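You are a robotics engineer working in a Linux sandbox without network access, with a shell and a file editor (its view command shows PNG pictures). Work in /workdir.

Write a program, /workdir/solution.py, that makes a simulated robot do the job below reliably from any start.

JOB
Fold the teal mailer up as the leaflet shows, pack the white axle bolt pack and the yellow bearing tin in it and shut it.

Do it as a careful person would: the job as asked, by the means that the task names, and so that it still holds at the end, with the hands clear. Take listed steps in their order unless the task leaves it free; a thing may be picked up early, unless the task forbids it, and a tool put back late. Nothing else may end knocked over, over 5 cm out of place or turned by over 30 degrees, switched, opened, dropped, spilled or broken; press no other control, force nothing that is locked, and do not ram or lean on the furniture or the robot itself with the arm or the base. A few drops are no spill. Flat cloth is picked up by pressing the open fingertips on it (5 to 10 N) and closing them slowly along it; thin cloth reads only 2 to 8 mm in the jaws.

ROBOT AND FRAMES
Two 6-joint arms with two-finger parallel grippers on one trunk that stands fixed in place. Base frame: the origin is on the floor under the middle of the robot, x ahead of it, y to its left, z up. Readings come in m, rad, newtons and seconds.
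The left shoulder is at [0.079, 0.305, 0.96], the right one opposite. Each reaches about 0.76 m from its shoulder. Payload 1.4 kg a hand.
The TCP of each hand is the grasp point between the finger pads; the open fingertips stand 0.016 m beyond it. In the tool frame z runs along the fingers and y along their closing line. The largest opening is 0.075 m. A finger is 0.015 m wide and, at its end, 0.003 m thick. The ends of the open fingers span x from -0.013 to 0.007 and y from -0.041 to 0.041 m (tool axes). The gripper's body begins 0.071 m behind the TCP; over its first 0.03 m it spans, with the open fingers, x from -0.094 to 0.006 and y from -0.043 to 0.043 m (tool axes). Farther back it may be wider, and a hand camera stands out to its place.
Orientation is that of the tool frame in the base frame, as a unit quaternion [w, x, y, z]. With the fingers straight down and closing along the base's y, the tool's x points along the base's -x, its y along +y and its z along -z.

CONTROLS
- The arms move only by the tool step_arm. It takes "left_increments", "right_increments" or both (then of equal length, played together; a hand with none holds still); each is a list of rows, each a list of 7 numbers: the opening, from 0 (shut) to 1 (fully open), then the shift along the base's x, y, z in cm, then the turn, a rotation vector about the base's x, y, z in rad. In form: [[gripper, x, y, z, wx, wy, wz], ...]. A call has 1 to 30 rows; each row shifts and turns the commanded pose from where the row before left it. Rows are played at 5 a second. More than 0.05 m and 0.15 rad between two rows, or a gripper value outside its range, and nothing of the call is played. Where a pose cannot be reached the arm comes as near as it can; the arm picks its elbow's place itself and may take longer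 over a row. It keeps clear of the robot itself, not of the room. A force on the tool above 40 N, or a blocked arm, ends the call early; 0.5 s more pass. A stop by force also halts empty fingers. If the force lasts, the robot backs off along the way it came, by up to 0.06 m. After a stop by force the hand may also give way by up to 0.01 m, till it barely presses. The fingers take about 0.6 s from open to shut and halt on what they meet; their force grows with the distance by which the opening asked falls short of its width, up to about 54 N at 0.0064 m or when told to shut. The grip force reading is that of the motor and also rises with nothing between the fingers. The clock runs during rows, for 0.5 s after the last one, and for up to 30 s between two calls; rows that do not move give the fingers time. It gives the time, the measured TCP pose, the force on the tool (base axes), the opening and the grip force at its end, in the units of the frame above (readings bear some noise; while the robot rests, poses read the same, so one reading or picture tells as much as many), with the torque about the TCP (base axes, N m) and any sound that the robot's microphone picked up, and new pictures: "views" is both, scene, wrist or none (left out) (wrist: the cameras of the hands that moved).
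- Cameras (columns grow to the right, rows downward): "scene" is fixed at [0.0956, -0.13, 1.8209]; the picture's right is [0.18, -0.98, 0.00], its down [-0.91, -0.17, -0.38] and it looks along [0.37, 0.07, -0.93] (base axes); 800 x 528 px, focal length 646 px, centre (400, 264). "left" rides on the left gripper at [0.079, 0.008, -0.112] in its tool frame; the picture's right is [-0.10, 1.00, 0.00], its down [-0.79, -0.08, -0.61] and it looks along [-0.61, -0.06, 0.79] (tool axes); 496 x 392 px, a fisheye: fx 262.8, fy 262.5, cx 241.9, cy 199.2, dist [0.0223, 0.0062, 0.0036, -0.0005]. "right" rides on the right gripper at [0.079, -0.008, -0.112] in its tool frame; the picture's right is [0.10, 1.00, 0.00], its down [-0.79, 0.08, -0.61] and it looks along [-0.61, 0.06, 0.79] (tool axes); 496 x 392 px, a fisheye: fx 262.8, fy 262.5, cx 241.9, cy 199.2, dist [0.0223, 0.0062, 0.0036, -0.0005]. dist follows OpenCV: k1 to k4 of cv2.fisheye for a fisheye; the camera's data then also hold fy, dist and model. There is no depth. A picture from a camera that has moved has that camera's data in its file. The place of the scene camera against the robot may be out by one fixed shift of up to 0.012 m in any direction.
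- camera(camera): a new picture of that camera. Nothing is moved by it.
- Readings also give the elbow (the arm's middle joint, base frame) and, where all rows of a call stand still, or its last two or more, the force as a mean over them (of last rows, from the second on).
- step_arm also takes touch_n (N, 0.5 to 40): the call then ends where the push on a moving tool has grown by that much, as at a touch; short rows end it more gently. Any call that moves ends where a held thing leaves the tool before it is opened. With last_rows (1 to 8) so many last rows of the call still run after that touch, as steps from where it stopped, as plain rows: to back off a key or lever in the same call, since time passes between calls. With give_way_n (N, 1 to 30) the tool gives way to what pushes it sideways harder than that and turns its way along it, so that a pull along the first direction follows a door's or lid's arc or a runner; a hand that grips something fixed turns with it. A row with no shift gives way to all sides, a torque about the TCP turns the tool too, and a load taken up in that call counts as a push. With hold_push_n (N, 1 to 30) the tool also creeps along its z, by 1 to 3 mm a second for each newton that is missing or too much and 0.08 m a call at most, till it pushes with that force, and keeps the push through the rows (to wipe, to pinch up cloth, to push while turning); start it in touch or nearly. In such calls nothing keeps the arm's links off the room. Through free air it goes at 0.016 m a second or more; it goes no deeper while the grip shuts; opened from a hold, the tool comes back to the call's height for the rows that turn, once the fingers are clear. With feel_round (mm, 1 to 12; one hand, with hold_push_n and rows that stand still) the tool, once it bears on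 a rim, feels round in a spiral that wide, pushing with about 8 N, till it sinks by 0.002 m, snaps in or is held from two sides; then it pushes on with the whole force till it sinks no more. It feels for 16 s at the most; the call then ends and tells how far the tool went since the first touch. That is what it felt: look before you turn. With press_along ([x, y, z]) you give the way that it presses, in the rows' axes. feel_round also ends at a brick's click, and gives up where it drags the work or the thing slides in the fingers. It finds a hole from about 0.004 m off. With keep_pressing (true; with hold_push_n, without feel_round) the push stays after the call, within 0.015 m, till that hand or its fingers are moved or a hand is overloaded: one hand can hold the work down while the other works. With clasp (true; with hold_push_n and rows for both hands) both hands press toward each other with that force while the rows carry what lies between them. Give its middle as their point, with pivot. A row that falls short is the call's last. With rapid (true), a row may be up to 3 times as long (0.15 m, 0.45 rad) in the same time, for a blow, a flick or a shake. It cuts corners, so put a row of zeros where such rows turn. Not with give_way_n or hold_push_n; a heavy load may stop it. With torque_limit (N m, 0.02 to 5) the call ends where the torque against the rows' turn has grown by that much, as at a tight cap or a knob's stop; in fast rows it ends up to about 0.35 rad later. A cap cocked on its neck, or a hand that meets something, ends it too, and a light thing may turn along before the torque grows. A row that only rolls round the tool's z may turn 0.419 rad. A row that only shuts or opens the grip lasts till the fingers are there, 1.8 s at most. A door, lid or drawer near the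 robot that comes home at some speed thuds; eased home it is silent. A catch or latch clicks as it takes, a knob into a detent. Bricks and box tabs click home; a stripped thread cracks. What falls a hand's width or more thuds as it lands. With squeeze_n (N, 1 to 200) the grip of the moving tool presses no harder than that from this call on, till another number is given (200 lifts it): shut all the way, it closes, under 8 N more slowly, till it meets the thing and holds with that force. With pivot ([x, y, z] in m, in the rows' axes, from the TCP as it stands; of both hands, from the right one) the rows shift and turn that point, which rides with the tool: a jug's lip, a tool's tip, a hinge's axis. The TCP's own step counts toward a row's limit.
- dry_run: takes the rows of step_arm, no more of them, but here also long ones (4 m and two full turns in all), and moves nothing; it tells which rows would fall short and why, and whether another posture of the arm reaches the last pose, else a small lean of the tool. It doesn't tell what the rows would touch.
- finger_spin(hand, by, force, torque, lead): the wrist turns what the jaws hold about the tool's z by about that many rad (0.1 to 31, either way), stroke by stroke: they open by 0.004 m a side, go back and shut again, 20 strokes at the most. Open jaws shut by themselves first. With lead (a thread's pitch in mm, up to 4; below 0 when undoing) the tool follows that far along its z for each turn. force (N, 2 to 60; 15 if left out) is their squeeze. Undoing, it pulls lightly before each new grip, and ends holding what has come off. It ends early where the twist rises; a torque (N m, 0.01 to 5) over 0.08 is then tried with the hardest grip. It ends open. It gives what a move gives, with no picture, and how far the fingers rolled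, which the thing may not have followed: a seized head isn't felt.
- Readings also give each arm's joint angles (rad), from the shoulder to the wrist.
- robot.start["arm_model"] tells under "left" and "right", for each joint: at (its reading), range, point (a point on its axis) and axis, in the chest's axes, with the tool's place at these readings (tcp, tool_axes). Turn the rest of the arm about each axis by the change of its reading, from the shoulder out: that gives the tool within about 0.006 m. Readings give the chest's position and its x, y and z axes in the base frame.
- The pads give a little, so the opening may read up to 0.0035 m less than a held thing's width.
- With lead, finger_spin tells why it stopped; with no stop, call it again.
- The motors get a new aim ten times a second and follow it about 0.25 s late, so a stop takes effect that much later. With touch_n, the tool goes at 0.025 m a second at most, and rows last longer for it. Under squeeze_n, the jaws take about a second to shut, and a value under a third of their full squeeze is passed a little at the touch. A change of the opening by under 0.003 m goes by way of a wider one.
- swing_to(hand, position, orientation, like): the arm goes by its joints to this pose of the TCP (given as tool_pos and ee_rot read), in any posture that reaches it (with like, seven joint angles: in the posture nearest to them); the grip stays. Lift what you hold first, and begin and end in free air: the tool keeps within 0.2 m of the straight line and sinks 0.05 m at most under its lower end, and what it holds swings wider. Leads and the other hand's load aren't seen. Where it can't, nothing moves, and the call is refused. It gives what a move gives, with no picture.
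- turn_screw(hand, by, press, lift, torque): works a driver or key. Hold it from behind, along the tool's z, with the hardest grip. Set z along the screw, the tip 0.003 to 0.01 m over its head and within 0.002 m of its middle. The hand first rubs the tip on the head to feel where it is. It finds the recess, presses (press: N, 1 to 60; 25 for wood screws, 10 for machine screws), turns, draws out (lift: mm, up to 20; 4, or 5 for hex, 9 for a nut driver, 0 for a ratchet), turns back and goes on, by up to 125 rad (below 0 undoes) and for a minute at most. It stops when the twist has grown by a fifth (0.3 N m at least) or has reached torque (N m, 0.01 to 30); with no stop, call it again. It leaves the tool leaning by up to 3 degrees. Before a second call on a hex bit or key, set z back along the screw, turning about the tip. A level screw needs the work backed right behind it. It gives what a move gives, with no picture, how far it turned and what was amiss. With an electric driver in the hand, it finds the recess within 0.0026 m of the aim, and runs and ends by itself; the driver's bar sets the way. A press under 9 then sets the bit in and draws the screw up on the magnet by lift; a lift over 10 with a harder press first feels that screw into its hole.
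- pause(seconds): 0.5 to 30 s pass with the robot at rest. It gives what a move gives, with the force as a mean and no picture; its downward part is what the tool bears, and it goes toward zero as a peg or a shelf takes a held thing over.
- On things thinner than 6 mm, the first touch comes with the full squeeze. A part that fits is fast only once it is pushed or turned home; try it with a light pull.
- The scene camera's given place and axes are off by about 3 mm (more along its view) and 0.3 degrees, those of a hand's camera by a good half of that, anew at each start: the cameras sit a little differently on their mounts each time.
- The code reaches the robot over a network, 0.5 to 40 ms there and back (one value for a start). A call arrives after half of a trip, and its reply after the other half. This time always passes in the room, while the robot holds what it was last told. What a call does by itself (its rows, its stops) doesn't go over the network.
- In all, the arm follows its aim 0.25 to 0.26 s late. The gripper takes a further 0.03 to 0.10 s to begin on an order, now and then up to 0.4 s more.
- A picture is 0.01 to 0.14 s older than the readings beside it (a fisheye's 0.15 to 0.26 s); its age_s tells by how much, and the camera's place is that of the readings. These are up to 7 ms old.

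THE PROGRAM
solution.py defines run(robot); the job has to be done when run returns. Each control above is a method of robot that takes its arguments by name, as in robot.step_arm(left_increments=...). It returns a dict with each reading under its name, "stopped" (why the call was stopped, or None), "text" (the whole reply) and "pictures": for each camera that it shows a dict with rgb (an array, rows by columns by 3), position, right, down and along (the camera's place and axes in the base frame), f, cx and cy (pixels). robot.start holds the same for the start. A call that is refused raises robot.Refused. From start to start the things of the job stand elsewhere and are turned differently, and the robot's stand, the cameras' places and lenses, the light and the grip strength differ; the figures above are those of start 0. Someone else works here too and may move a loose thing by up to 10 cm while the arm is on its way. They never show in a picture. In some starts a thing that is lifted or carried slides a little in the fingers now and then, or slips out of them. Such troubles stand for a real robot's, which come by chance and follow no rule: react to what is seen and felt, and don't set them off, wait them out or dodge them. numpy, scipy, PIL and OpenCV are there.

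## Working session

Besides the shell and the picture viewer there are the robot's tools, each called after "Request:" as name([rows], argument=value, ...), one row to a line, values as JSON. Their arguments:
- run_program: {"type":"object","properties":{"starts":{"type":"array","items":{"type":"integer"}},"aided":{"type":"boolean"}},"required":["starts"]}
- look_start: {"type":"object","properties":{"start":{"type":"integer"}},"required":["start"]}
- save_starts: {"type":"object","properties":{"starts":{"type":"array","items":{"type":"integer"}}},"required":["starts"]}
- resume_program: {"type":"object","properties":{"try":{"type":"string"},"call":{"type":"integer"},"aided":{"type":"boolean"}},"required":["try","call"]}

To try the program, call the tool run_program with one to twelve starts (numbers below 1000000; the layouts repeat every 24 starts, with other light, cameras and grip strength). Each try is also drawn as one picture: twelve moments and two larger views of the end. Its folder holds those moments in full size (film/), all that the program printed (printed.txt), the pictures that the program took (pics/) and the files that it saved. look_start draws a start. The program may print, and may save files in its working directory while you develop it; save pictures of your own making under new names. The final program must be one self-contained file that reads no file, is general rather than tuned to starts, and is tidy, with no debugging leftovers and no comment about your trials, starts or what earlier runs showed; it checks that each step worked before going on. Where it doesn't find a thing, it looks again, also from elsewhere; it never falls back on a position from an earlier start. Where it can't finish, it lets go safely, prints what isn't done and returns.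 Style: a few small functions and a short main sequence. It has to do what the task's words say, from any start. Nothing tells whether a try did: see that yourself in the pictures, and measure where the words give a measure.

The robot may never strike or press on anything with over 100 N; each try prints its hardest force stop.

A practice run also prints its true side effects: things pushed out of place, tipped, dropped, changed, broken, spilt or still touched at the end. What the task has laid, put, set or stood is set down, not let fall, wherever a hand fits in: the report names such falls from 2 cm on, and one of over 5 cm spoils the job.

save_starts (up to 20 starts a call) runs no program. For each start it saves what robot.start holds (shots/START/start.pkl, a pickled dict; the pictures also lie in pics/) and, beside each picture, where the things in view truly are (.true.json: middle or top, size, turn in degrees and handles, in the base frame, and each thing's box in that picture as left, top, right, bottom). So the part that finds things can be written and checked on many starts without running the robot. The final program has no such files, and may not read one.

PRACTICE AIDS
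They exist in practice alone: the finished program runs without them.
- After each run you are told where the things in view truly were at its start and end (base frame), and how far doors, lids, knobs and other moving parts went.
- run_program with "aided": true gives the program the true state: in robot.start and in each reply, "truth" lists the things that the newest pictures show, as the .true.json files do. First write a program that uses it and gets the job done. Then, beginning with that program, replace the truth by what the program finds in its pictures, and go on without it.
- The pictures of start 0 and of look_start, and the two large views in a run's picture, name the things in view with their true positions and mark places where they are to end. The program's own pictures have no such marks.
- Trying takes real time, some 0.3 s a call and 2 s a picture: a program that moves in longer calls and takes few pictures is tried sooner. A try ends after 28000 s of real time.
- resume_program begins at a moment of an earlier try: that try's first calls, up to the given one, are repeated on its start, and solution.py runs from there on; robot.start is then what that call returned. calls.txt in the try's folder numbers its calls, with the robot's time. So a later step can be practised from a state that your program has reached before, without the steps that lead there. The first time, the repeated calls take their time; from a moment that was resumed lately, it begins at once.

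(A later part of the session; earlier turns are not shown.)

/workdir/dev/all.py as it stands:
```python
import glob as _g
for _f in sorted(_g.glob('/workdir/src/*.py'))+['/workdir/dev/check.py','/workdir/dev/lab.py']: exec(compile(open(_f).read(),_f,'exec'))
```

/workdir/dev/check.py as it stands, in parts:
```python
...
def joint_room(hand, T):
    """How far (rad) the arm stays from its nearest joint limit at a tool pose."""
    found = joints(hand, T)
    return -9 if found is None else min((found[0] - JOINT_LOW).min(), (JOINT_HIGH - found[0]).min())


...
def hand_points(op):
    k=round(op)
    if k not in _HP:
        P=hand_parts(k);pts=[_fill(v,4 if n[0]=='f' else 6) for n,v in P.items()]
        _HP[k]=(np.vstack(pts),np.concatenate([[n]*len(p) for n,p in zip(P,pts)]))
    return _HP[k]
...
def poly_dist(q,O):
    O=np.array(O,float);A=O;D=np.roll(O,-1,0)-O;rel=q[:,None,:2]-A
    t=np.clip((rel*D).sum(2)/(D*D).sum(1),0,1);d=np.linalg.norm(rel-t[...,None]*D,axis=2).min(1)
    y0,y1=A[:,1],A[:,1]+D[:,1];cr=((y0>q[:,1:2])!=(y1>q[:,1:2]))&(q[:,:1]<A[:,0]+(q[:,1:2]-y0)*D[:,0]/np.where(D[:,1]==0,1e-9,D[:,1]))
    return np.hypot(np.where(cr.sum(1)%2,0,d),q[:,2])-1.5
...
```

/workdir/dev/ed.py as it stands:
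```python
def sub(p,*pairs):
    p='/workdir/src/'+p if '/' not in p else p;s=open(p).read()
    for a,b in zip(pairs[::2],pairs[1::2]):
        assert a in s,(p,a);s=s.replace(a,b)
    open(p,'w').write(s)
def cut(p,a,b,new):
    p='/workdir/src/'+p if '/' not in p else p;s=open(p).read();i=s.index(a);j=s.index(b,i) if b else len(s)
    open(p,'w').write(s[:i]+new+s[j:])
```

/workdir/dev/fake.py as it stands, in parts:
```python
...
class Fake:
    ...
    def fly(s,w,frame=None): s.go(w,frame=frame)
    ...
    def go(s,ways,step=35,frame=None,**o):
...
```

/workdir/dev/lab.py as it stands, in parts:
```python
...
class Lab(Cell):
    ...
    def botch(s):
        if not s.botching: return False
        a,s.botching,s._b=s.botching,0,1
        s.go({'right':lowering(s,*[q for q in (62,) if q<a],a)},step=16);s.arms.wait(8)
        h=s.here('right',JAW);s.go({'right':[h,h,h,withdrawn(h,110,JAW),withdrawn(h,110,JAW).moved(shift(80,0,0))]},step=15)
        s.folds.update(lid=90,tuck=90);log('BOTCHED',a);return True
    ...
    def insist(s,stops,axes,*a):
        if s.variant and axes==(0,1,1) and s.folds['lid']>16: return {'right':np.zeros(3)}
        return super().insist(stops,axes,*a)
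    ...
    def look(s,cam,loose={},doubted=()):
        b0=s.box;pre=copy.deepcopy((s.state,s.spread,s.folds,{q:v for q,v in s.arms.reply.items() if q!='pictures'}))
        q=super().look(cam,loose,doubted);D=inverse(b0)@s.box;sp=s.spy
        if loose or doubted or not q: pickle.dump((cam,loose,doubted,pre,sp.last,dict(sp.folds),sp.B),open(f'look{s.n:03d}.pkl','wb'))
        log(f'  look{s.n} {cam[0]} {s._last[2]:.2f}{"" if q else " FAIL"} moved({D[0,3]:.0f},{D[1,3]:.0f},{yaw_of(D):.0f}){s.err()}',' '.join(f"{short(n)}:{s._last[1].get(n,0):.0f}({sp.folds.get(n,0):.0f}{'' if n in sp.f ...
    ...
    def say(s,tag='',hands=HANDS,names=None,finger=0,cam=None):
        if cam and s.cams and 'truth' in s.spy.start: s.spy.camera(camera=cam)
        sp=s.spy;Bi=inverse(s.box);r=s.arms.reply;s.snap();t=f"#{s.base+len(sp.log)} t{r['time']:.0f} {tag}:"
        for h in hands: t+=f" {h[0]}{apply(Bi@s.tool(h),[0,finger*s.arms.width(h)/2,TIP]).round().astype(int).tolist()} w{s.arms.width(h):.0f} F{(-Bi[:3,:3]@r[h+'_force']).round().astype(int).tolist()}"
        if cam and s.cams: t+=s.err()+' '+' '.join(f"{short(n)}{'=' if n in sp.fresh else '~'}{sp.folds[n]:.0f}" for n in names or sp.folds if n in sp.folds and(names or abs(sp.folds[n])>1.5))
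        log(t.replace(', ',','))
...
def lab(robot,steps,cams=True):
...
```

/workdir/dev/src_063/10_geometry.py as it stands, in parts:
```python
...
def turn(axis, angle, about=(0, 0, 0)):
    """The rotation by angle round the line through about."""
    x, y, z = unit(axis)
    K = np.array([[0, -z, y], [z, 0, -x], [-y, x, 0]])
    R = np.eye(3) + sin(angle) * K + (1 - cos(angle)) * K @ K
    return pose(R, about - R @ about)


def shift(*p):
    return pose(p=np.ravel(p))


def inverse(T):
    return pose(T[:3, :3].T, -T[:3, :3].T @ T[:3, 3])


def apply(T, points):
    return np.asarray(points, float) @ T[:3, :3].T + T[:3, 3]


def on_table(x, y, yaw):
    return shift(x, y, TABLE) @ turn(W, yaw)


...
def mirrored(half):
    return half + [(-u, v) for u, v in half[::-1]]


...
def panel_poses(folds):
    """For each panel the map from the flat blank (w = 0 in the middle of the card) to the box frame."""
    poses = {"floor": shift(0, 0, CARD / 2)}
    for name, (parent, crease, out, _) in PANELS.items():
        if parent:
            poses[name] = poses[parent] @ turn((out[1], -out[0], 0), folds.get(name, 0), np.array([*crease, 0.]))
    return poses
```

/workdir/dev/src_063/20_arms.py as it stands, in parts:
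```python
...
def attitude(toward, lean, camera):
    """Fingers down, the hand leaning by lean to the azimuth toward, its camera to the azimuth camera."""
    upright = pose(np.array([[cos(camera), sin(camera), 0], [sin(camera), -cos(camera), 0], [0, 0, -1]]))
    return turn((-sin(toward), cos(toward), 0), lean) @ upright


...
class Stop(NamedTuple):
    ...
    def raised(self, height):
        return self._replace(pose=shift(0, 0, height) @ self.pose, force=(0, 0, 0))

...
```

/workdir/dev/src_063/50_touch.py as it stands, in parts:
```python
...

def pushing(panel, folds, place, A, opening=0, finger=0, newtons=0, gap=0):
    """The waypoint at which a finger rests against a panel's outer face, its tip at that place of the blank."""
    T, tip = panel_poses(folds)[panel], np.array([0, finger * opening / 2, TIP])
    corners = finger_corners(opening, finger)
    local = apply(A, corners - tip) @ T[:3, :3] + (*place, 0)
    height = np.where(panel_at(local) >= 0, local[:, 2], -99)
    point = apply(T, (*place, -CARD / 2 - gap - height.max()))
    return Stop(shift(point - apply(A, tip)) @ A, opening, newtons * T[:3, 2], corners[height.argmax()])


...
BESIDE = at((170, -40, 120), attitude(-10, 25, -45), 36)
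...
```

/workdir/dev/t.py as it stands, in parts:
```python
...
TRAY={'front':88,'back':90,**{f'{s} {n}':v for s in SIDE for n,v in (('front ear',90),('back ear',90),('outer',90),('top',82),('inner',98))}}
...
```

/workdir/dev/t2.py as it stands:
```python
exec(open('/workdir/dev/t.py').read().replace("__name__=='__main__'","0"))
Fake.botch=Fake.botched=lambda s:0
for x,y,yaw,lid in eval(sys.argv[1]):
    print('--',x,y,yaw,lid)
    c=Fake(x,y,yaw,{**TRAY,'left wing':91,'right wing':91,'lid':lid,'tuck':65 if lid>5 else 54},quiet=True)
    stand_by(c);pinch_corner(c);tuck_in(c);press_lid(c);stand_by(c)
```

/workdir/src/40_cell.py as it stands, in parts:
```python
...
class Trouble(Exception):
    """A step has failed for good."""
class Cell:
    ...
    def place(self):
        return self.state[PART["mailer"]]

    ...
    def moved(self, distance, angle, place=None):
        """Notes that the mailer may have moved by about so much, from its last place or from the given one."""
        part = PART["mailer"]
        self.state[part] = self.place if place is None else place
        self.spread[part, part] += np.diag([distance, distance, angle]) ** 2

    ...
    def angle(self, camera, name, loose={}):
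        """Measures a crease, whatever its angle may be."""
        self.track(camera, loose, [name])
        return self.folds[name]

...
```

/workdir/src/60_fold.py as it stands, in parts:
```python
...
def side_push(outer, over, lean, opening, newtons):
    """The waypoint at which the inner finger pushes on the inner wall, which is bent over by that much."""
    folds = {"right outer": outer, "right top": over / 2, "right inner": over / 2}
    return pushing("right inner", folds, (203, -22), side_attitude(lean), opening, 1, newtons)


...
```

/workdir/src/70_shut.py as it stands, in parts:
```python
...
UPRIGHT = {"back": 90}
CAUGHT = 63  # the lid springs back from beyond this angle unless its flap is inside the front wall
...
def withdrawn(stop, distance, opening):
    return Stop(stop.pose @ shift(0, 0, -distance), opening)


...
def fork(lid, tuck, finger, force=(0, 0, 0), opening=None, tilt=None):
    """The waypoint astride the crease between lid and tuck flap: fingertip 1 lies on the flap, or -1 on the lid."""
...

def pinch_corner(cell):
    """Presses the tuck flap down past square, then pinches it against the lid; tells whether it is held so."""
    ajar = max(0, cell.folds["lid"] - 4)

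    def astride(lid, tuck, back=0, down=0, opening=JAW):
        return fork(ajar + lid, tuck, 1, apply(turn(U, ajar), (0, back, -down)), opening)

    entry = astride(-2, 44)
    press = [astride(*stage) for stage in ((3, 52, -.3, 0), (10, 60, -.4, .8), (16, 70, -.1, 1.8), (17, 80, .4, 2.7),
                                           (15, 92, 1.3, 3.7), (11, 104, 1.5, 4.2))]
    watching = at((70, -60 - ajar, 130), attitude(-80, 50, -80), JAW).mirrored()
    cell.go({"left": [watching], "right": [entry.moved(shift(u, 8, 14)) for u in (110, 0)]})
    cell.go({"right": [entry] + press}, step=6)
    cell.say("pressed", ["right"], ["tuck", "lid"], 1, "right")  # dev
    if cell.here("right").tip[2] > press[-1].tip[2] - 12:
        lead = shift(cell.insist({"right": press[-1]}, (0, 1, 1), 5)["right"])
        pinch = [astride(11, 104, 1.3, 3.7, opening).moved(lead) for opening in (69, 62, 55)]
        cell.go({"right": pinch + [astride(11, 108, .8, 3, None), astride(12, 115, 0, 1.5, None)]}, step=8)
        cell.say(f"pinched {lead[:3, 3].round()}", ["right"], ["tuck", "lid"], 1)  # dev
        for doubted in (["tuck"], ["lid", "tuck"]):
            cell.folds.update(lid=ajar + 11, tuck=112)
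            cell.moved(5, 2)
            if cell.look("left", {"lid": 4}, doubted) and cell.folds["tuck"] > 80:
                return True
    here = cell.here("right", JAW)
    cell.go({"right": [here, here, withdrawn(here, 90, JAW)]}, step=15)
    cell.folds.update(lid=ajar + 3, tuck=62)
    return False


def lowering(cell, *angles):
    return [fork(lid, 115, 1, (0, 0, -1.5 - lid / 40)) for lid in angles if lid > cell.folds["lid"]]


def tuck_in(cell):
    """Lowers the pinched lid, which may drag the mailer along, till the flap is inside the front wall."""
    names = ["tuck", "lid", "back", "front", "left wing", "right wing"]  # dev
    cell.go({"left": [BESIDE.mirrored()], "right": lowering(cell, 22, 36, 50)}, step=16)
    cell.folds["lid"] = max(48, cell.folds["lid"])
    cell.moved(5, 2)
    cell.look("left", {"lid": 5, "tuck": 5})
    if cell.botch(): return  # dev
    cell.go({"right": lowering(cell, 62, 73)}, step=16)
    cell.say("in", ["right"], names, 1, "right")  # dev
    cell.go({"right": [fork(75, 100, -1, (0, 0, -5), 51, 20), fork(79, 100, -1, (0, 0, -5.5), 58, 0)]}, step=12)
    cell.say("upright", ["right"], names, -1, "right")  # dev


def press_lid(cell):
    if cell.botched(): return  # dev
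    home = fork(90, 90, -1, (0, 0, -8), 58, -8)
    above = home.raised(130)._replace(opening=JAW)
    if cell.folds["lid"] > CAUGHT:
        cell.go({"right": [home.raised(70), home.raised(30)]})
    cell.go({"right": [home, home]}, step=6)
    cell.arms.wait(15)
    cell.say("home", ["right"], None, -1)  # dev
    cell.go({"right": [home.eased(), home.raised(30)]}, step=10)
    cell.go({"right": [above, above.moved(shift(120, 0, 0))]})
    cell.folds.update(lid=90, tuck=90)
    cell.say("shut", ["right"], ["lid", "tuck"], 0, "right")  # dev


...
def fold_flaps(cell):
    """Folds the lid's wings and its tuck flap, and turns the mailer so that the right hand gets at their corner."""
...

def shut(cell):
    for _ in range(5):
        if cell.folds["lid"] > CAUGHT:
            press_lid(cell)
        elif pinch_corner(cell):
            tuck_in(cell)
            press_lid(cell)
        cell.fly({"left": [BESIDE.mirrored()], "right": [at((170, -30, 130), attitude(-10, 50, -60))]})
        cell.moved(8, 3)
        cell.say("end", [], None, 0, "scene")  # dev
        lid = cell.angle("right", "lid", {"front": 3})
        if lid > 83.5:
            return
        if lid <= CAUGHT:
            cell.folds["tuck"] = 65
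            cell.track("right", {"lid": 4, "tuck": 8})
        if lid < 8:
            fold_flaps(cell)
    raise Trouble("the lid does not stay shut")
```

```bash
cd /workdir && python3 - <<'E'
exec(open('dev/ed.py').read())
sub('50_touch.py','''def pushing(panel, folds, place, A, opening=0, finger=0, newtons=0, gap=0):
    """The waypoint at which a finger rests against a panel's outer face, its tip at that place of the blank."""
    T, tip = panel_poses(folds)[panel], np.array([0, finger * opening / 2, TIP])''','''def pushing(panel, folds, place, A, opening=0, finger=0, newtons=0, face=1):
    """The waypoint at which a finger rests against a panel's outer face (or -1: inner), its tip at that place."""
    T, tip = panel_poses(folds)[panel] * (1, 1, face, 1), np.array([0, finger * opening / 2, TIP])''',
"-CARD / 2 - gap - height.max()","-CARD / 2 - height.max()")
cut('70_shut.py','def pinch_corner','def lowering','''def pinch_corner(cell):
    """Presses the tuck flap down past square, then pinches it against the lid; tells whether it is held so."""
    entry = fork(-2, 44, 1, opening=JAW)
    press = [fork(lid, tuck, 1, (0, back, -down), JAW) for lid, tuck, back, down in (
        (3, 52, -.3, 0), (10, 60, -.4, .8), (16, 70, -.1, 1.8), (17, 80, .4, 2.7), (15, 92, 1.3, 3.7),
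        (11, 104, 1.5, 4.2))]
    watching = at((70, -60, 130), attitude(-80, 50, -80), JAW).mirrored()
    cell.go({"left": [watching], "right": [entry.moved(shift(u, 8, 14)) for u in (110, 0)]})
    cell.go({"right": [entry] + press}, step=6)
    cell.say("pressed", ["right"], ["tuck", "lid"], 1, "right")  # dev
    if cell.here("right").tip[2] > press[-1].tip[2] - 12:
        lead = shift(cell.insist({"right": press[-1]}, (0, 1, 1), 5)["right"])
        pinch = [fork(11, 104, 1, (0, 1.3, -3.7), opening).moved(lead) for opening in (69, 62, 55)]
        cell.go({"right": pinch + [fork(11, 108, 1, (0, .8, -3)), fork(12, 115, 1, (0, 0, -1.5))]}, step=8)
        cell.folds.update(lid=11, tuck=112)
        cell.moved(5, 2)
        cell.say(f"pinched {lead[:3, 3].round()}", ["right"], ["tuck", "lid"], 1)  # dev
        if cell.look("left", {"lid": 4}, ["tuck"]) and cell.folds["tuck"] > 80:
            return True
    here = cell.here("right", JAW)
    cell.go({"right": [here, here, withdrawn(here, 90, JAW)]}, step=15)
    return False


''')
sub('70_shut.py','''def lowering(cell, *angles):
    return [fork(lid, 115, 1, (0, 0, -1.5 - lid / 40)) for lid in angles if lid > cell.folds["lid"]]
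''','''def lowering(lid):
    return fork(lid, 115, 1, (0, 0, -1.5 - lid / 40))
''','lowering(cell, 22, 36, 50)','[lowering(lid) for lid in (22, 36, 50)]','cell.folds["lid"] = max(48, cell.folds["lid"])','cell.folds["lid"] = 48',
'lowering(cell, 62, 73)','[lowering(62), lowering(73)]',
'    cell.folds.update(lid=90, tuck=90)\n    cell.say("shut"','    cell.say("shut"')
cut('70_shut.py','def shut(cell)',None,'''def lid_angle(cell):
    """Measures the lid from the side, where it shows whether the tuck flap is in or out."""
    cell.fly({"left": [BESIDE.mirrored()], "right": [at((170, -30, 130), attitude(-10, 50, -60))]})
    cell.moved(8, 3)
    cell.folds.update(lid=45, tuck=68)
    cell.say("end", [], None, 0, "scene")  # dev
    if cell.angle("right", "lid", {"front": 3, "tuck": 8}) > CAUGHT:
        cell.folds.update(lid=90, tuck=90)
        cell.angle("right", "lid", {"front": 3})
    return cell.folds["lid"]


def reopen(cell):
    """Lifts a half-shut lid upright again with a finger under its tuck flap."""
    folds = {**UPRIGHT, "tuck": cell.folds["tuck"]}
    for overshoot in (6, 11, 16):
        if cell.folds["lid"] < 8:
            return
        arc = [pushing("tuck", {**folds, "lid": lid}, (62, 280), ROD, newtons=1.2, face=-1)
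               for lid in np.linspace(cell.folds["lid"], -overshoot, 5)]
        entry, leave = ([stop.raised(-18).moved(shift(u, -22, 0)) for u in (110, 0)] for stop in (arc[0], arc[-1]))
        cell.go({"right": entry})
        cell.go({"right": arc + arc[-1:]}, step=10)
        cell.say("reopened", ["right"], ["lid", "tuck", "back"], 0, "scene")  # dev
        cell.fly({"right": leave[::-1] + [BESIDE]})
        cell.moved(8, 3)
        cell.folds["lid"] = 5
        cell.angle("right", "lid", {"tuck": 8})


def shut(cell):
    for _ in range(5):
        if cell.folds["lid"] > CAUGHT:
            press_lid(cell)
        elif pinch_corner(cell):
            tuck_in(cell)
            press_lid(cell)
        lid = lid_angle(cell)
        if lid > 82:
            return
        if lid <= CAUGHT:
            reopen(cell)
            fold_flaps(cell)
    raise Trouble("the lid does not stay shut")
''')
sub('/workdir/dev/lab.py',"lowering(s,*[q for q in (62,) if q<a],a)","[lowering(q) for q in (62,) if q<a]+[lowering(a)]")
open('dev/t2.py','w').write('''exec(open('/workdir/dev/t.py').read().replace("__name__=='__main__'","0"))
def _p(f):
    def g(panel,folds,*a,**k): st=f(panel,folds,*a,**k);return st
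    return g
for x,y,yaw,lid,tuck in eval(sys.argv[1]):
    print('--',x,y,yaw,lid)
    c=Fake(x,y,yaw,{**TRAY,'left wing':91,'right wing':91,'lid':lid,'tuck':tuck},quiet=False)
    c.fly({"left": [BESIDE.mirrored()], "right": [at((170, -30, 130), attitude(-10, 50, -60))]});reopen(c)
''')
E
grep -n "gap" src/*.py | grep -v "def \|rolling" | head; python3 dev/t2.py "[(398,40,-116,54,55),(398,40,-122,38,68),(350,60,-116,22,75),(428,40,-112,44,68)]" | cut -c1-200
```

```text
src/60_fold.py:13:    """Pinches the front wall between its edge and the floor and rocks it up, which leaves a gap under it."""
src/60_fold.py:234:    gap = inner - outer
src/60_fold.py:235:    lean = np.degrees(np.arctan2(gap[2], -gap[0])) * np.clip((185 - over) / 40, 0, 1) - np.clip(over - 150, 0, 10)
src/60_fold.py:237:    return at(inner, side_attitude(lean), np.linalg.norm(gap), 1, force)
src/70_shut.py:22:    tip = apply(T, (u, 192, -CARD / 2 - gap))
src/70_shut.py:42:    back = [curling(a, gap, 119).eased() for a, gap in ((140, 0), (125, 0), (110, 0), (95, 0), (80, 8))]
-- 398 40 -116 54
fly:34 (0) [l room 14 @0]
reopen:188 (2) [r room -31 @0]
reopen:189 (8) [r lid 5 @0f+2] [r tuck 0 @3f+2] [r right wing -1 @1f-2]
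fly:34 (11) [r right wing 3 @0f-1]
-- 398 40 -122 38
fly:34 (0) [l room -2 @0]
reopen:188 (2) [r room -25 @0] [r right wing 3 @1f-2]
reopen:189 (8) [r lid 5 @0f+2] [r tuck 0 @2f+2] [r right wing -1 @0f-2]
fly:34 (11) [r room 14 @1] [r right wing 0 @0f-2]
-- 350 60 -116 22
fly:34 (0) 
reopen:188 (2) [r room -8 @0] [r right wing -1 @1f+2]
reopen:189 (8) [r lid 6 @0f+2] [r tuck 0 @2f+2] [r right wing -1 @0f-2]
fly:34 (11) [r room 9 @1] [r right wing -1 @0f+2]
-- 428 40 -112 44
fly:34 (0) [l room 10 @0]
reopen:188 (2) [r right wing 6 @1f-2]
reopen:189 (8) [r lid 4 @0f+2] [r tuck 0 @3f+2] [r right wing -1 @2f+2]
fly:34 (11) [r right wing 0 @0f-2]
```

```bash
cd /workdir && cat > /tmp/q.py <<'E'
exec(open('/workdir/dev/t.py').read().replace("__name__=='__main__'","0"))
import itertools
pts,names=hand_points(0);res=[]
boxes=[on_table(*p) for p in ((398,40,-116),(375,45,-122),(428,40,-112))]
for toward,lean,cam,frac,u,r in itertools.product((0,-25,-50),(60,70,80),(-90,-45,0,-135),(0,.4),(50,64),(280,)):
    room=clear=99;lever=[]
    for lid,tuck in ((54,55),(44,68),(25,72),(-8,70),(-8,55)):
        f={**TRAY,'left wing':91,'right wing':91,'lid':lid,'tuck':tuck};A=turn(U,frac*(lid+tuck-90))@attitude(toward,lean,cam)
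        st=pushing('tuck',f,(u,r),A,face=-1);PP=panel_poses(f)
        for s in (st,st.raised(-10).moved(shift(0,-25,0)),st.raised(-10).moved(shift(70,-25,0))):
            room=min(room,*[100*joint_room('right',B@s.pose) for B in boxes])
        w=apply(st.pose,pts)
        for m in ('right wing','lid','right top','front'):
            clear=min(clear,poly_dist(apply(inverse(PP[m]),w),PANELS[m][3]).min())
        lever.append(apply(inverse(PP['tuck'])@st.pose,st.point)[:2].round().astype(int).tolist())
    res.append((min(room,20)/2+min(clear,10),round(room),round(clear),(toward,lean,cam,frac,u,r),lever))
for x in sorted(res)[::-1][:14]: print(*x[1:])
E
python3 /tmp/q.py
```

```text
41 13 (-50, 60, 0, 0.4, 50, 280) [[45, 292], [45, 293], [45, 292], [46, 293], [46, 292]]
35 12 (-50, 70, 0, 0, 50, 280) [[49, 292], [50, 293], [48, 293], [48, 292], [48, 291]]
18 22 (-50, 70, 0, 0.4, 50, 280) [[48, 292], [49, 292], [48, 292], [48, 292], [48, 291]]
35 8 (-50, 60, 0, 0.4, 64, 280) [[59, 292], [59, 293], [59, 292], [60, 293], [60, 292]]
13 14 (-50, 70, 0, 0.4, 64, 280) [[62, 292], [63, 292], [62, 292], [62, 292], [62, 291]]
29 6 (-50, 70, 0, 0, 64, 280) [[63, 292], [64, 293], [62, 293], [62, 292], [62, 291]]
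10 10 (-50, 70, -90, 0, 64, 280) [[81, 274], [82, 272], [80, 280], [72, 290], [69, 290]]
18 5 (-50, 60, -90, 0, 64, 280) [[82, 267], [82, 265], [81, 276], [71, 289], [69, 290]]
16 6 (-50, 60, -90, 0.4, 64, 280) [[82, 273], [82, 272], [81, 278], [75, 288], [73, 290]]
4 9 (-50, 70, -45, 0.4, 64, 280) [[80, 282], [80, 280], [77, 285], [72, 289], [71, 290]]
36 -1 (-50, 60, -45, 0, 50, 280) [[48, 285], [48, 281], [73, 279], [56, 292], [55, 293]]
30 -1 (-50, 60, -45, 0, 64, 280) [[62, 285], [62, 281], [80, 280], [70, 290], [68, 291]]
28 -1 (-50, 60, -45, 0.4, 64, 280) [[63, 292], [63, 293], [80, 283], [72, 290], [70, 289]]
34 -1 (-50, 60, -45, 0.4, 50, 280) [[73, 273], [73, 271], [73, 283], [59, 292], [57, 293]]
```

```bash
cd /workdir; cat src/70_shut.py; cat src/90_main.py
```

```text
# ---------------------------------------------------------------- shutting

UPRIGHT = {"back": 90}
CAUGHT = 63  # the lid springs back from beyond this angle unless its flap is inside the front wall


def turning(panel, grip, angle, lid=0):
    """The waypoint at which a grip on a panel of the upright lid has folded that panel by angle."""
    folded = panel_poses({**UPRIGHT, "lid": lid, panel: angle})[panel]
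    return grip.moved(folded @ inverse(panel_poses(UPRIGHT)[panel]))


def withdrawn(stop, distance, opening):
    return Stop(stop.pose @ shift(0, 0, -distance), opening)


def curling(angle, gap=0, u=124):
    """The waypoint at which one fingertip has folded the wing by angle, the other one backing the lid."""
    T = panel_poses({**UPRIGHT, "right wing": angle})["right wing"]
    tip = apply(T, (u, 192, -CARD / 2 - gap))
    opening = 63 - tip[1] + np.interp(angle, (105, 140), (16, 0))
    newtons = np.interp(angle, (55, 90, 115, 135, 160), (0, 3.5, 6, 5, 2.5))
    return at(tip, attitude(0, 58, 0), opening, 1, newtons * T[:3, 2] * (1, .5, 0))


def fold_wing(cell, hand):
    """Turns a wing halfway in a pinch, then squeezes it toward the lid, from where it springs back to square."""
    grip = at((112, 61.5, 132), attitude(0, 55, 0))
    arc = [turning("right wing", grip, a) for a in range(0, 106, 15)]
    cell.go({hand: sided(hand, withdrawn(grip, 55, 50), withdrawn(grip, 0, 50))})
    cell.grip(hand, 0)
    names = [hand + " wing", "lid", "back", "tuck"]  # dev
    cell.go({hand: sided(hand, *arc, arc[-1], arc[-1], arc[-1])}, step=20)
    cell.say("turned", HANDS, names, 0, hand)  # dev
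    release, entry = arc[6:3:-1] + [withdrawn(arc[4], d, 30) for d in (0, 0, 50)], curling(50, 12)
    cell.go({hand: sided(hand, *release, withdrawn(entry, 45, entry.opening), entry)}, step=25)
    cell.go({hand: sided(hand, *map(curling, range(60, 157, 8)))}, step=5)
    cell.arms.wait(10)
    cell.say("curled", [hand], names, SIDE[hand], hand)  # dev
    back = [curling(a, gap, 119).eased() for a, gap in ((140, 0), (125, 0), (110, 0), (95, 0), (80, 8))]
    cell.go({hand: sided(hand, *back, withdrawn(back[-1], 70, back[-1].opening))}, step=15)
    cell.folds[hand + " wing"] = 88


def crease_tuck(cell):
    """Bends the tuck flap only so far that it keeps the spring which will hold the lid shut."""
    grip = at((56, 61.5, 203), attitude(0, 26, 0))
    arc = [turning("tuck", grip, a, 2 - a / 18) for a in range(0, 91, 15)]
    around = withdrawn(grip, 0, 56)
    cell.go({"right": [around.moved(shift(90, 0, 0)), around]})
    cell.grip("right", 0)
    cell.go({"right": arc}, step=18)
    cell.arms.wait(10)
    cell.say("turned", HANDS, ["tuck", "lid", "back"], 0, "right")  # dev
    loose = turning("tuck", grip, 54, 5)
    cell.go({"right": [loose] + [withdrawn(loose, d, 30) for d in (0, 0, 45)] + [BESIDE.raised(80)]}, step=20)
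    cell.folds["tuck"] = 54
    cell.say("free", HANDS, ["tuck", "lid", "back"], 0, "right")  # dev


def fork(lid, tuck, finger, force=(0, 0, 0), opening=None, tilt=None):
    """The waypoint astride the crease between lid and tuck flap: fingertip 1 lies on the flap, or -1 on the lid."""
    poses = panel_poses({**UPRIGHT, "lid": lid, "tuck": tuck})
    tips = {-1: apply(poses["lid"], (35, 204, -CARD)), 1: apply(poses["tuck"], (35, 276.5, -CARD))}
    opening = opening or np.linalg.norm(tips[1] - tips[-1])
    tilt = max(-52, lid + tuck / 2 - 90) if tilt is None else tilt
    A = turn(U, tilt) @ attitude(0, np.interp(lid, (16, 73, 79), (48, 30, 25)), 0)
    stop = at(tips[finger], A, opening, finger, force)
    return stop._replace(pose=stop.pose @ shift(-6, 0, 0), point=(6, *stop.point[1:]))


def pinch_corner(cell):
    """Presses the tuck flap down past square, then pinches it against the lid; tells whether it is held so."""
    entry = fork(-2, 44, 1, opening=JAW)
    press = [fork(lid, tuck, 1, (0, back, -down), JAW) for lid, tuck, back, down in (
        (3, 52, -.3, 0), (10, 60, -.4, .8), (16, 70, -.1, 1.8), (17, 80, .4, 2.7), (15, 92, 1.3, 3.7),
        (11, 104, 1.5, 4.2))]
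    watching = at((70, -60, 130), attitude(-80, 50, -80), JAW).mirrored()
    cell.go({"left": [watching], "right": [entry.moved(shift(u, 8, 14)) for u in (110, 0)]})
    cell.go({"right": [entry] + press}, step=6)
    cell.say("pressed", ["right"], ["tuck", "lid"], 1, "right")  # dev
    if cell.here("right").tip[2] > press[-1].tip[2] - 12:
        lead = shift(cell.insist({"right": press[-1]}, (0, 1, 1), 5)["right"])
        pinch = [fork(11, 104, 1, (0, 1.3, -3.7), opening).moved(lead) for opening in (69, 62, 55)]
        cell.go({"right": pinch + [fork(11, 108, 1, (0, .8, -3)), fork(12, 115, 1, (0, 0, -1.5))]}, step=8)
        cell.folds.update(lid=11, tuck=112)
        cell.moved(5, 2)
        cell.say(f"pinched {lead[:3, 3].round()}", ["right"], ["tuck", "lid"], 1)  # dev
        if cell.look("left", {"lid": 4}, ["tuck"]) and cell.folds["tuck"] > 80:
            return True
    here = cell.here("right", JAW)
    cell.go({"right": [here, here, withdrawn(here, 90, JAW)]}, step=15)
    return False


def lowering(lid):
    return fork(lid, 115, 1, (0, 0, -1.5 - lid / 40))


def tuck_in(cell):
    """Lowers the pinched lid, which may drag the mailer along, till the flap is inside the front wall."""
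    names = ["tuck", "lid", "back", "front", "left wing", "right wing"]  # dev
    cell.go({"left": [BESIDE.mirrored()], "right": [lowering(lid) for lid in (22, 36, 50)]}, step=16)
    cell.folds["lid"] = 48
    cell.moved(5, 2)
    cell.look("left", {"lid": 5, "tuck": 5})
    if cell.botch(): return  # dev
    cell.go({"right": [lowering(62), lowering(73)]}, step=16)
    cell.say("in", ["right"], names, 1, "right")  # dev
    cell.go({"right": [fork(75, 100, -1, (0, 0, -5), 51, 20), fork(79, 100, -1, (0, 0, -5.5), 58, 0)]}, step=12)
    cell.say("upright", ["right"], names, -1, "right")  # dev


def press_lid(cell):
    if cell.botched(): return  # dev
    home = fork(90, 90, -1, (0, 0, -8), 58, -8)
    above = home.raised(130)._replace(opening=JAW)
    if cell.folds["lid"] > CAUGHT:
        cell.go({"right": [home.raised(70), home.raised(30)]})
    cell.go({"right": [home, home]}, step=6)
    cell.arms.wait(15)
    cell.say("home", ["right"], None, -1)  # dev
    cell.go({"right": [home.eased(), home.raised(30)]}, step=10)
    cell.go({"right": [above, above.moved(shift(120, 0, 0))]})
    cell.say("shut", ["right"], ["lid", "tuck"], 0, "right")  # dev


def step_back(cell, holder, grip):
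    let_go(cell, holder, grip, 40)
    cell.go({holder: sided(holder, at((170, -70, 90), attitude(0, 35, -20), 36))})
    stand_by(cell, [holder] if holder == "left" else HANDS)


def fold_flap(cell, hand, name, least, fold):
    """Folds a flap of the upright lid till it stays at the least angle, as seen from the front against the room."""
    tip, opening = ((90, -20, 200), JAW) if name == "tuck" else ((25, -30, 135), 0)
    eye = at(tip, attitude(-90, 35, -90), opening)

    def folded():
        cell.fly({hand: sided(hand, BESIDE, eye.moved(shift(0, -25, 0)), eye)})
        angle = cell.angle(hand, name, {"lid": 3})
        cell.fly({hand: sided(hand, eye.moved(shift(0, -25, 0)), BESIDE)})
        cell.look(hand, {"lid": 2})
        return angle > least

    if not folded():
        until(folded, fold, f"the {name} does not stay folded", 4)


def fold_flaps(cell):
    """Folds the lid's wings and its tuck flap, and turns the mailer so that the right hand gets at their corner."""
    for hand in HANDS:
        holder = other(hand)
        grip = take_front(cell, holder, 42, 88, 38)
        slide_to(cell, holder, grip, 20 * SIDE[hand], -90 - 15 * SIDE[hand], 10)
        cell.track("scene", {"back": 2, "lid": 2})
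        fold_flap(cell, hand, hand + " wing", 82, lambda: fold_wing(cell, hand))
        if hand == "right":
            fold_flap(cell, hand, "tuck", 42, lambda: crease_tuck(cell))
            slide_to(cell, holder, grip, 40, -116)
        step_back(cell, holder, grip)
    cell.track("right", {"back": 3, "lid": 4, "tuck": 5})


def lid_angle(cell):
    """Measures the lid from the side, where it shows whether the tuck flap is in or out."""
    cell.fly({"left": [BESIDE.mirrored()], "right": [at((170, -30, 130), attitude(-10, 50, -60))]})
    cell.moved(8, 3)
    cell.folds.update(lid=45, tuck=68)
    cell.say("end", [], None, 0, "scene")  # dev
    if cell.angle("right", "lid", {"front": 3, "tuck": 8}) > CAUGHT:
        cell.folds.update(lid=90, tuck=90)
        cell.angle("right", "lid", {"front": 3})
    return cell.folds["lid"]


def reopen(cell):
    """Lifts a half-shut lid upright again with a finger under its tuck flap."""
    folds = {**UPRIGHT, "tuck": cell.folds["tuck"]}
    for overshoot in (6, 11, 16):
        if cell.folds["lid"] < 8:
            return
        arc = [pushing("tuck", {**folds, "lid": lid}, (62, 280), ROD, newtons=1.2, face=-1)
               for lid in np.linspace(cell.folds["lid"], -overshoot, 5)]
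        entry, leave = ([stop.raised(-18).moved(shift(u, -22, 0)) for u in (110, 0)] for stop in (arc[0], arc[-1]))
        cell.go({"right": entry})
        cell.go({"right": arc + arc[-1:]}, step=10)
        cell.say("reopened", ["right"], ["lid", "tuck", "back"], 0, "scene")  # dev
        cell.fly({"right": leave[::-1] + [BESIDE]})
        cell.moved(8, 3)
        cell.folds["lid"] = 5
        cell.angle("right", "lid", {"tuck": 8})


def shut(cell):
    for _ in range(5):
        if cell.folds["lid"] > CAUGHT:
            press_lid(cell)
        elif pinch_corner(cell):
            tuck_in(cell)
            press_lid(cell)
        lid = lid_angle(cell)
        if lid > 82:
            return
        if lid <= CAUGHT:
            reopen(cell)
            fold_flaps(cell)
    raise Trouble("the lid does not stay shut")


# ---------------------------------------------------------------- the job

STEPS = (
    ("find the mailer", survey),
    ("set the pack aside", park, PACK),
    ("set the tin aside", park, TIN),
    ("lay the blank straight", lay_straight),
    ("fold the front wall", fold_front),
    ("fold the back wall", fold_back),
    ("fold the right ears and wall", build_side, "right"),
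    ("fold the left ears and wall", build_side, "left"),
    ("pack the axle bolt pack", stow, PACK),
    ("pack the bearing tin", stow, TIN),
    ("fold the wings and the tuck flap", fold_flaps),
    ("shut the lid", shut),
)


def give_up(cell):
    """Sets down what is carried, lets go of the card and lifts the hands clear."""
    if cell.load:
        set_down(cell, *cell.load, TOP)
    for hand in HANDS:
        free = cell.here(hand, min(JAW, cell.arms.width(hand) + 25))
        cell.go({hand: [free, free, free, withdrawn(free, 90, free.opening)]}, squeeze_n=200)
    rest(cell)


def run(robot):
    cell = Cell(Arms(robot))
    for done, (_, step, *details) in enumerate(STEPS):
        try:
            step(cell, *details)
        except (Trouble, robot.Refused) as trouble:
            print(f"Stopped: {trouble}. Not done:", "; ".join(name for name, *_ in STEPS[done:]))
            return give_up(cell)
    print("The mailer is folded, packed and shut.")
```

```bash
cd /workdir; cat dev/full.py; cat dev/x.sh; cat dev/t2.py; cat dev/t.py; cat dev/build.py; cat dev/sh.sh; wc -l src/*
```

```text
def run(robot):
    steps=[s[1:] for s in STEPS]
    k=int(robot.start['pictures']['scene']['rgb'].sum())
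    Lab.botching=(73,52,60,0,60,66,56)[k%7]
    Lab.variant=k%2
    Lab.missing=(['right'],['left'],[],[],[])[k%5]
    log('botch',Lab.botching,'variant',Lab.variant,Lab.missing)
    lab(robot,steps)
#!/bin/bash
# build an experiment: solution.py = all + given file
cd /workdir; (echo "exec(open('/workdir/dev/all.py').read())"; cat "$@") > solution.py; python3 -c "compile(open('solution.py').read(),'s','exec')"
exec(open('/workdir/dev/t.py').read().replace("__name__=='__main__'","0"))
def _p(f):
    def g(panel,folds,*a,**k): st=f(panel,folds,*a,**k);return st
    return g
for x,y,yaw,lid,tuck in eval(sys.argv[1]):
    print('--',x,y,yaw,lid)
    c=Fake(x,y,yaw,{**TRAY,'left wing':91,'right wing':91,'lid':lid,'tuck':tuck},quiet=False)
    c.fly({"left": [BESIDE.mirrored()], "right": [at((170, -30, 130), attitude(-10, 50, -60))]});reopen(c)
exec(open('/workdir/dev/all.py').read());exec(open('/workdir/dev/fake.py').read())
TRAY={'front':88,'back':90,**{f'{s} {n}':v for s in SIDE for n,v in (('front ear',90),('back ear',90),('outer',90),('top',82),('inner',98))}}
_t=turning
def turning(panel,grip,angle,lid=0):
    st=_t(panel,grip,angle,lid);f={panel:angle,'lid':lid};_REC[st.pose.round(3).tobytes()]=f;_REC[st.mirrored().pose.round(3).tobytes()]={n.replace('right','left'):v for n,v in f.items()};return st
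_c=curling
def curling(a,*k):
    st=_c(a,*k);_REC[st.pose.round(3).tobytes()]={'right wing':a};_REC[st.mirrored().pose.round(3).tobytes()]={'left wing':a};return st
_k=fork
def fork(lid,tuck,*a,**k):
    st=_k(lid,tuck,*a,**k);_REC[st.pose.round(3).tobytes()]={'lid':max(lid,0),'tuck':max(tuck,52)};return st
_b=behind_lid
def behind_lid(a,*k):
    st=_b(a,*k);_REC[st.pose.round(3).tobytes()]={'back':a-6,'lid':8*(a>80)};return st
def whole(edge):
    c=Fake(max(426,edge+108),-15,-92,quiet=True);c.edge=edge;c.bench=max(398,edge+100)
    _s=seat_tabs
    def st(cell,h,g): _s(cell,h,g);cell.arms.clicks+=2
    globals()['seat_tabs']=st
    pry_front(c);push_front(c,True);c.go({"left": sided("left", BESIDE), "right": [prying(5, JAW, JAW).raised(50)]});push_front(c,False);c.go({"left": sided("left", BESIDE), "right": [prying(5, JAW, JAW).raised(70)]});stand_by(c);fold_back(c);build_side(c,'right');build_side(c,'left');c.folds['lid']=0;fold_flaps(c);shut(c);globals()['seat_tabs']=_s
    return c
if __name__=='__main__': whole(int(sys.argv[1]))
import glob,re
s=''.join(open(f).read() for f in sorted(glob.glob('/workdir/src/*.py')))
s='\n'.join(l for l in s.split('\n') if not l.endswith('# dev'))
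s=re.sub(r'\n{4,}','\n\n\n',s)
compile(s,'s','exec');open('/workdir/solution.py','w').write(s);print(s.count('\n'),'lines; longest',max(map(len,s.split('\n'))))
#!/bin/bash
# compact view of the shut stage
for s in ${@:2}; do echo "--- $s $(head -1 /workdir/runs/$1_start$s/log.txt)"; W=220 /workdir/dev/lg.sh $1 $s "== shut" | grep -v "held thing\|^==\| home:" | sed -E 's/^#[0-9]+ t[0-9]+ //; s/ (l|r)(i|t|o|be|fe|w)[=~]-?[0-9]+//g; s/ (back|front)[=~][0-9]+//g; s/ front:[0-9]+\([0-9?]+\)//; s/F\[[^]]*\]//'; done
  129 src/10_geometry.py
  184 src/20_arms.py
  250 src/30_vision.py
   89 src/35_plan.py
  182 src/40_cell.py
   69 src/50_touch.py
  240 src/55_arrange.py
  304 src/60_fold.py
  210 src/70_shut.py
   39 src/90_main.py
 1696 total
```

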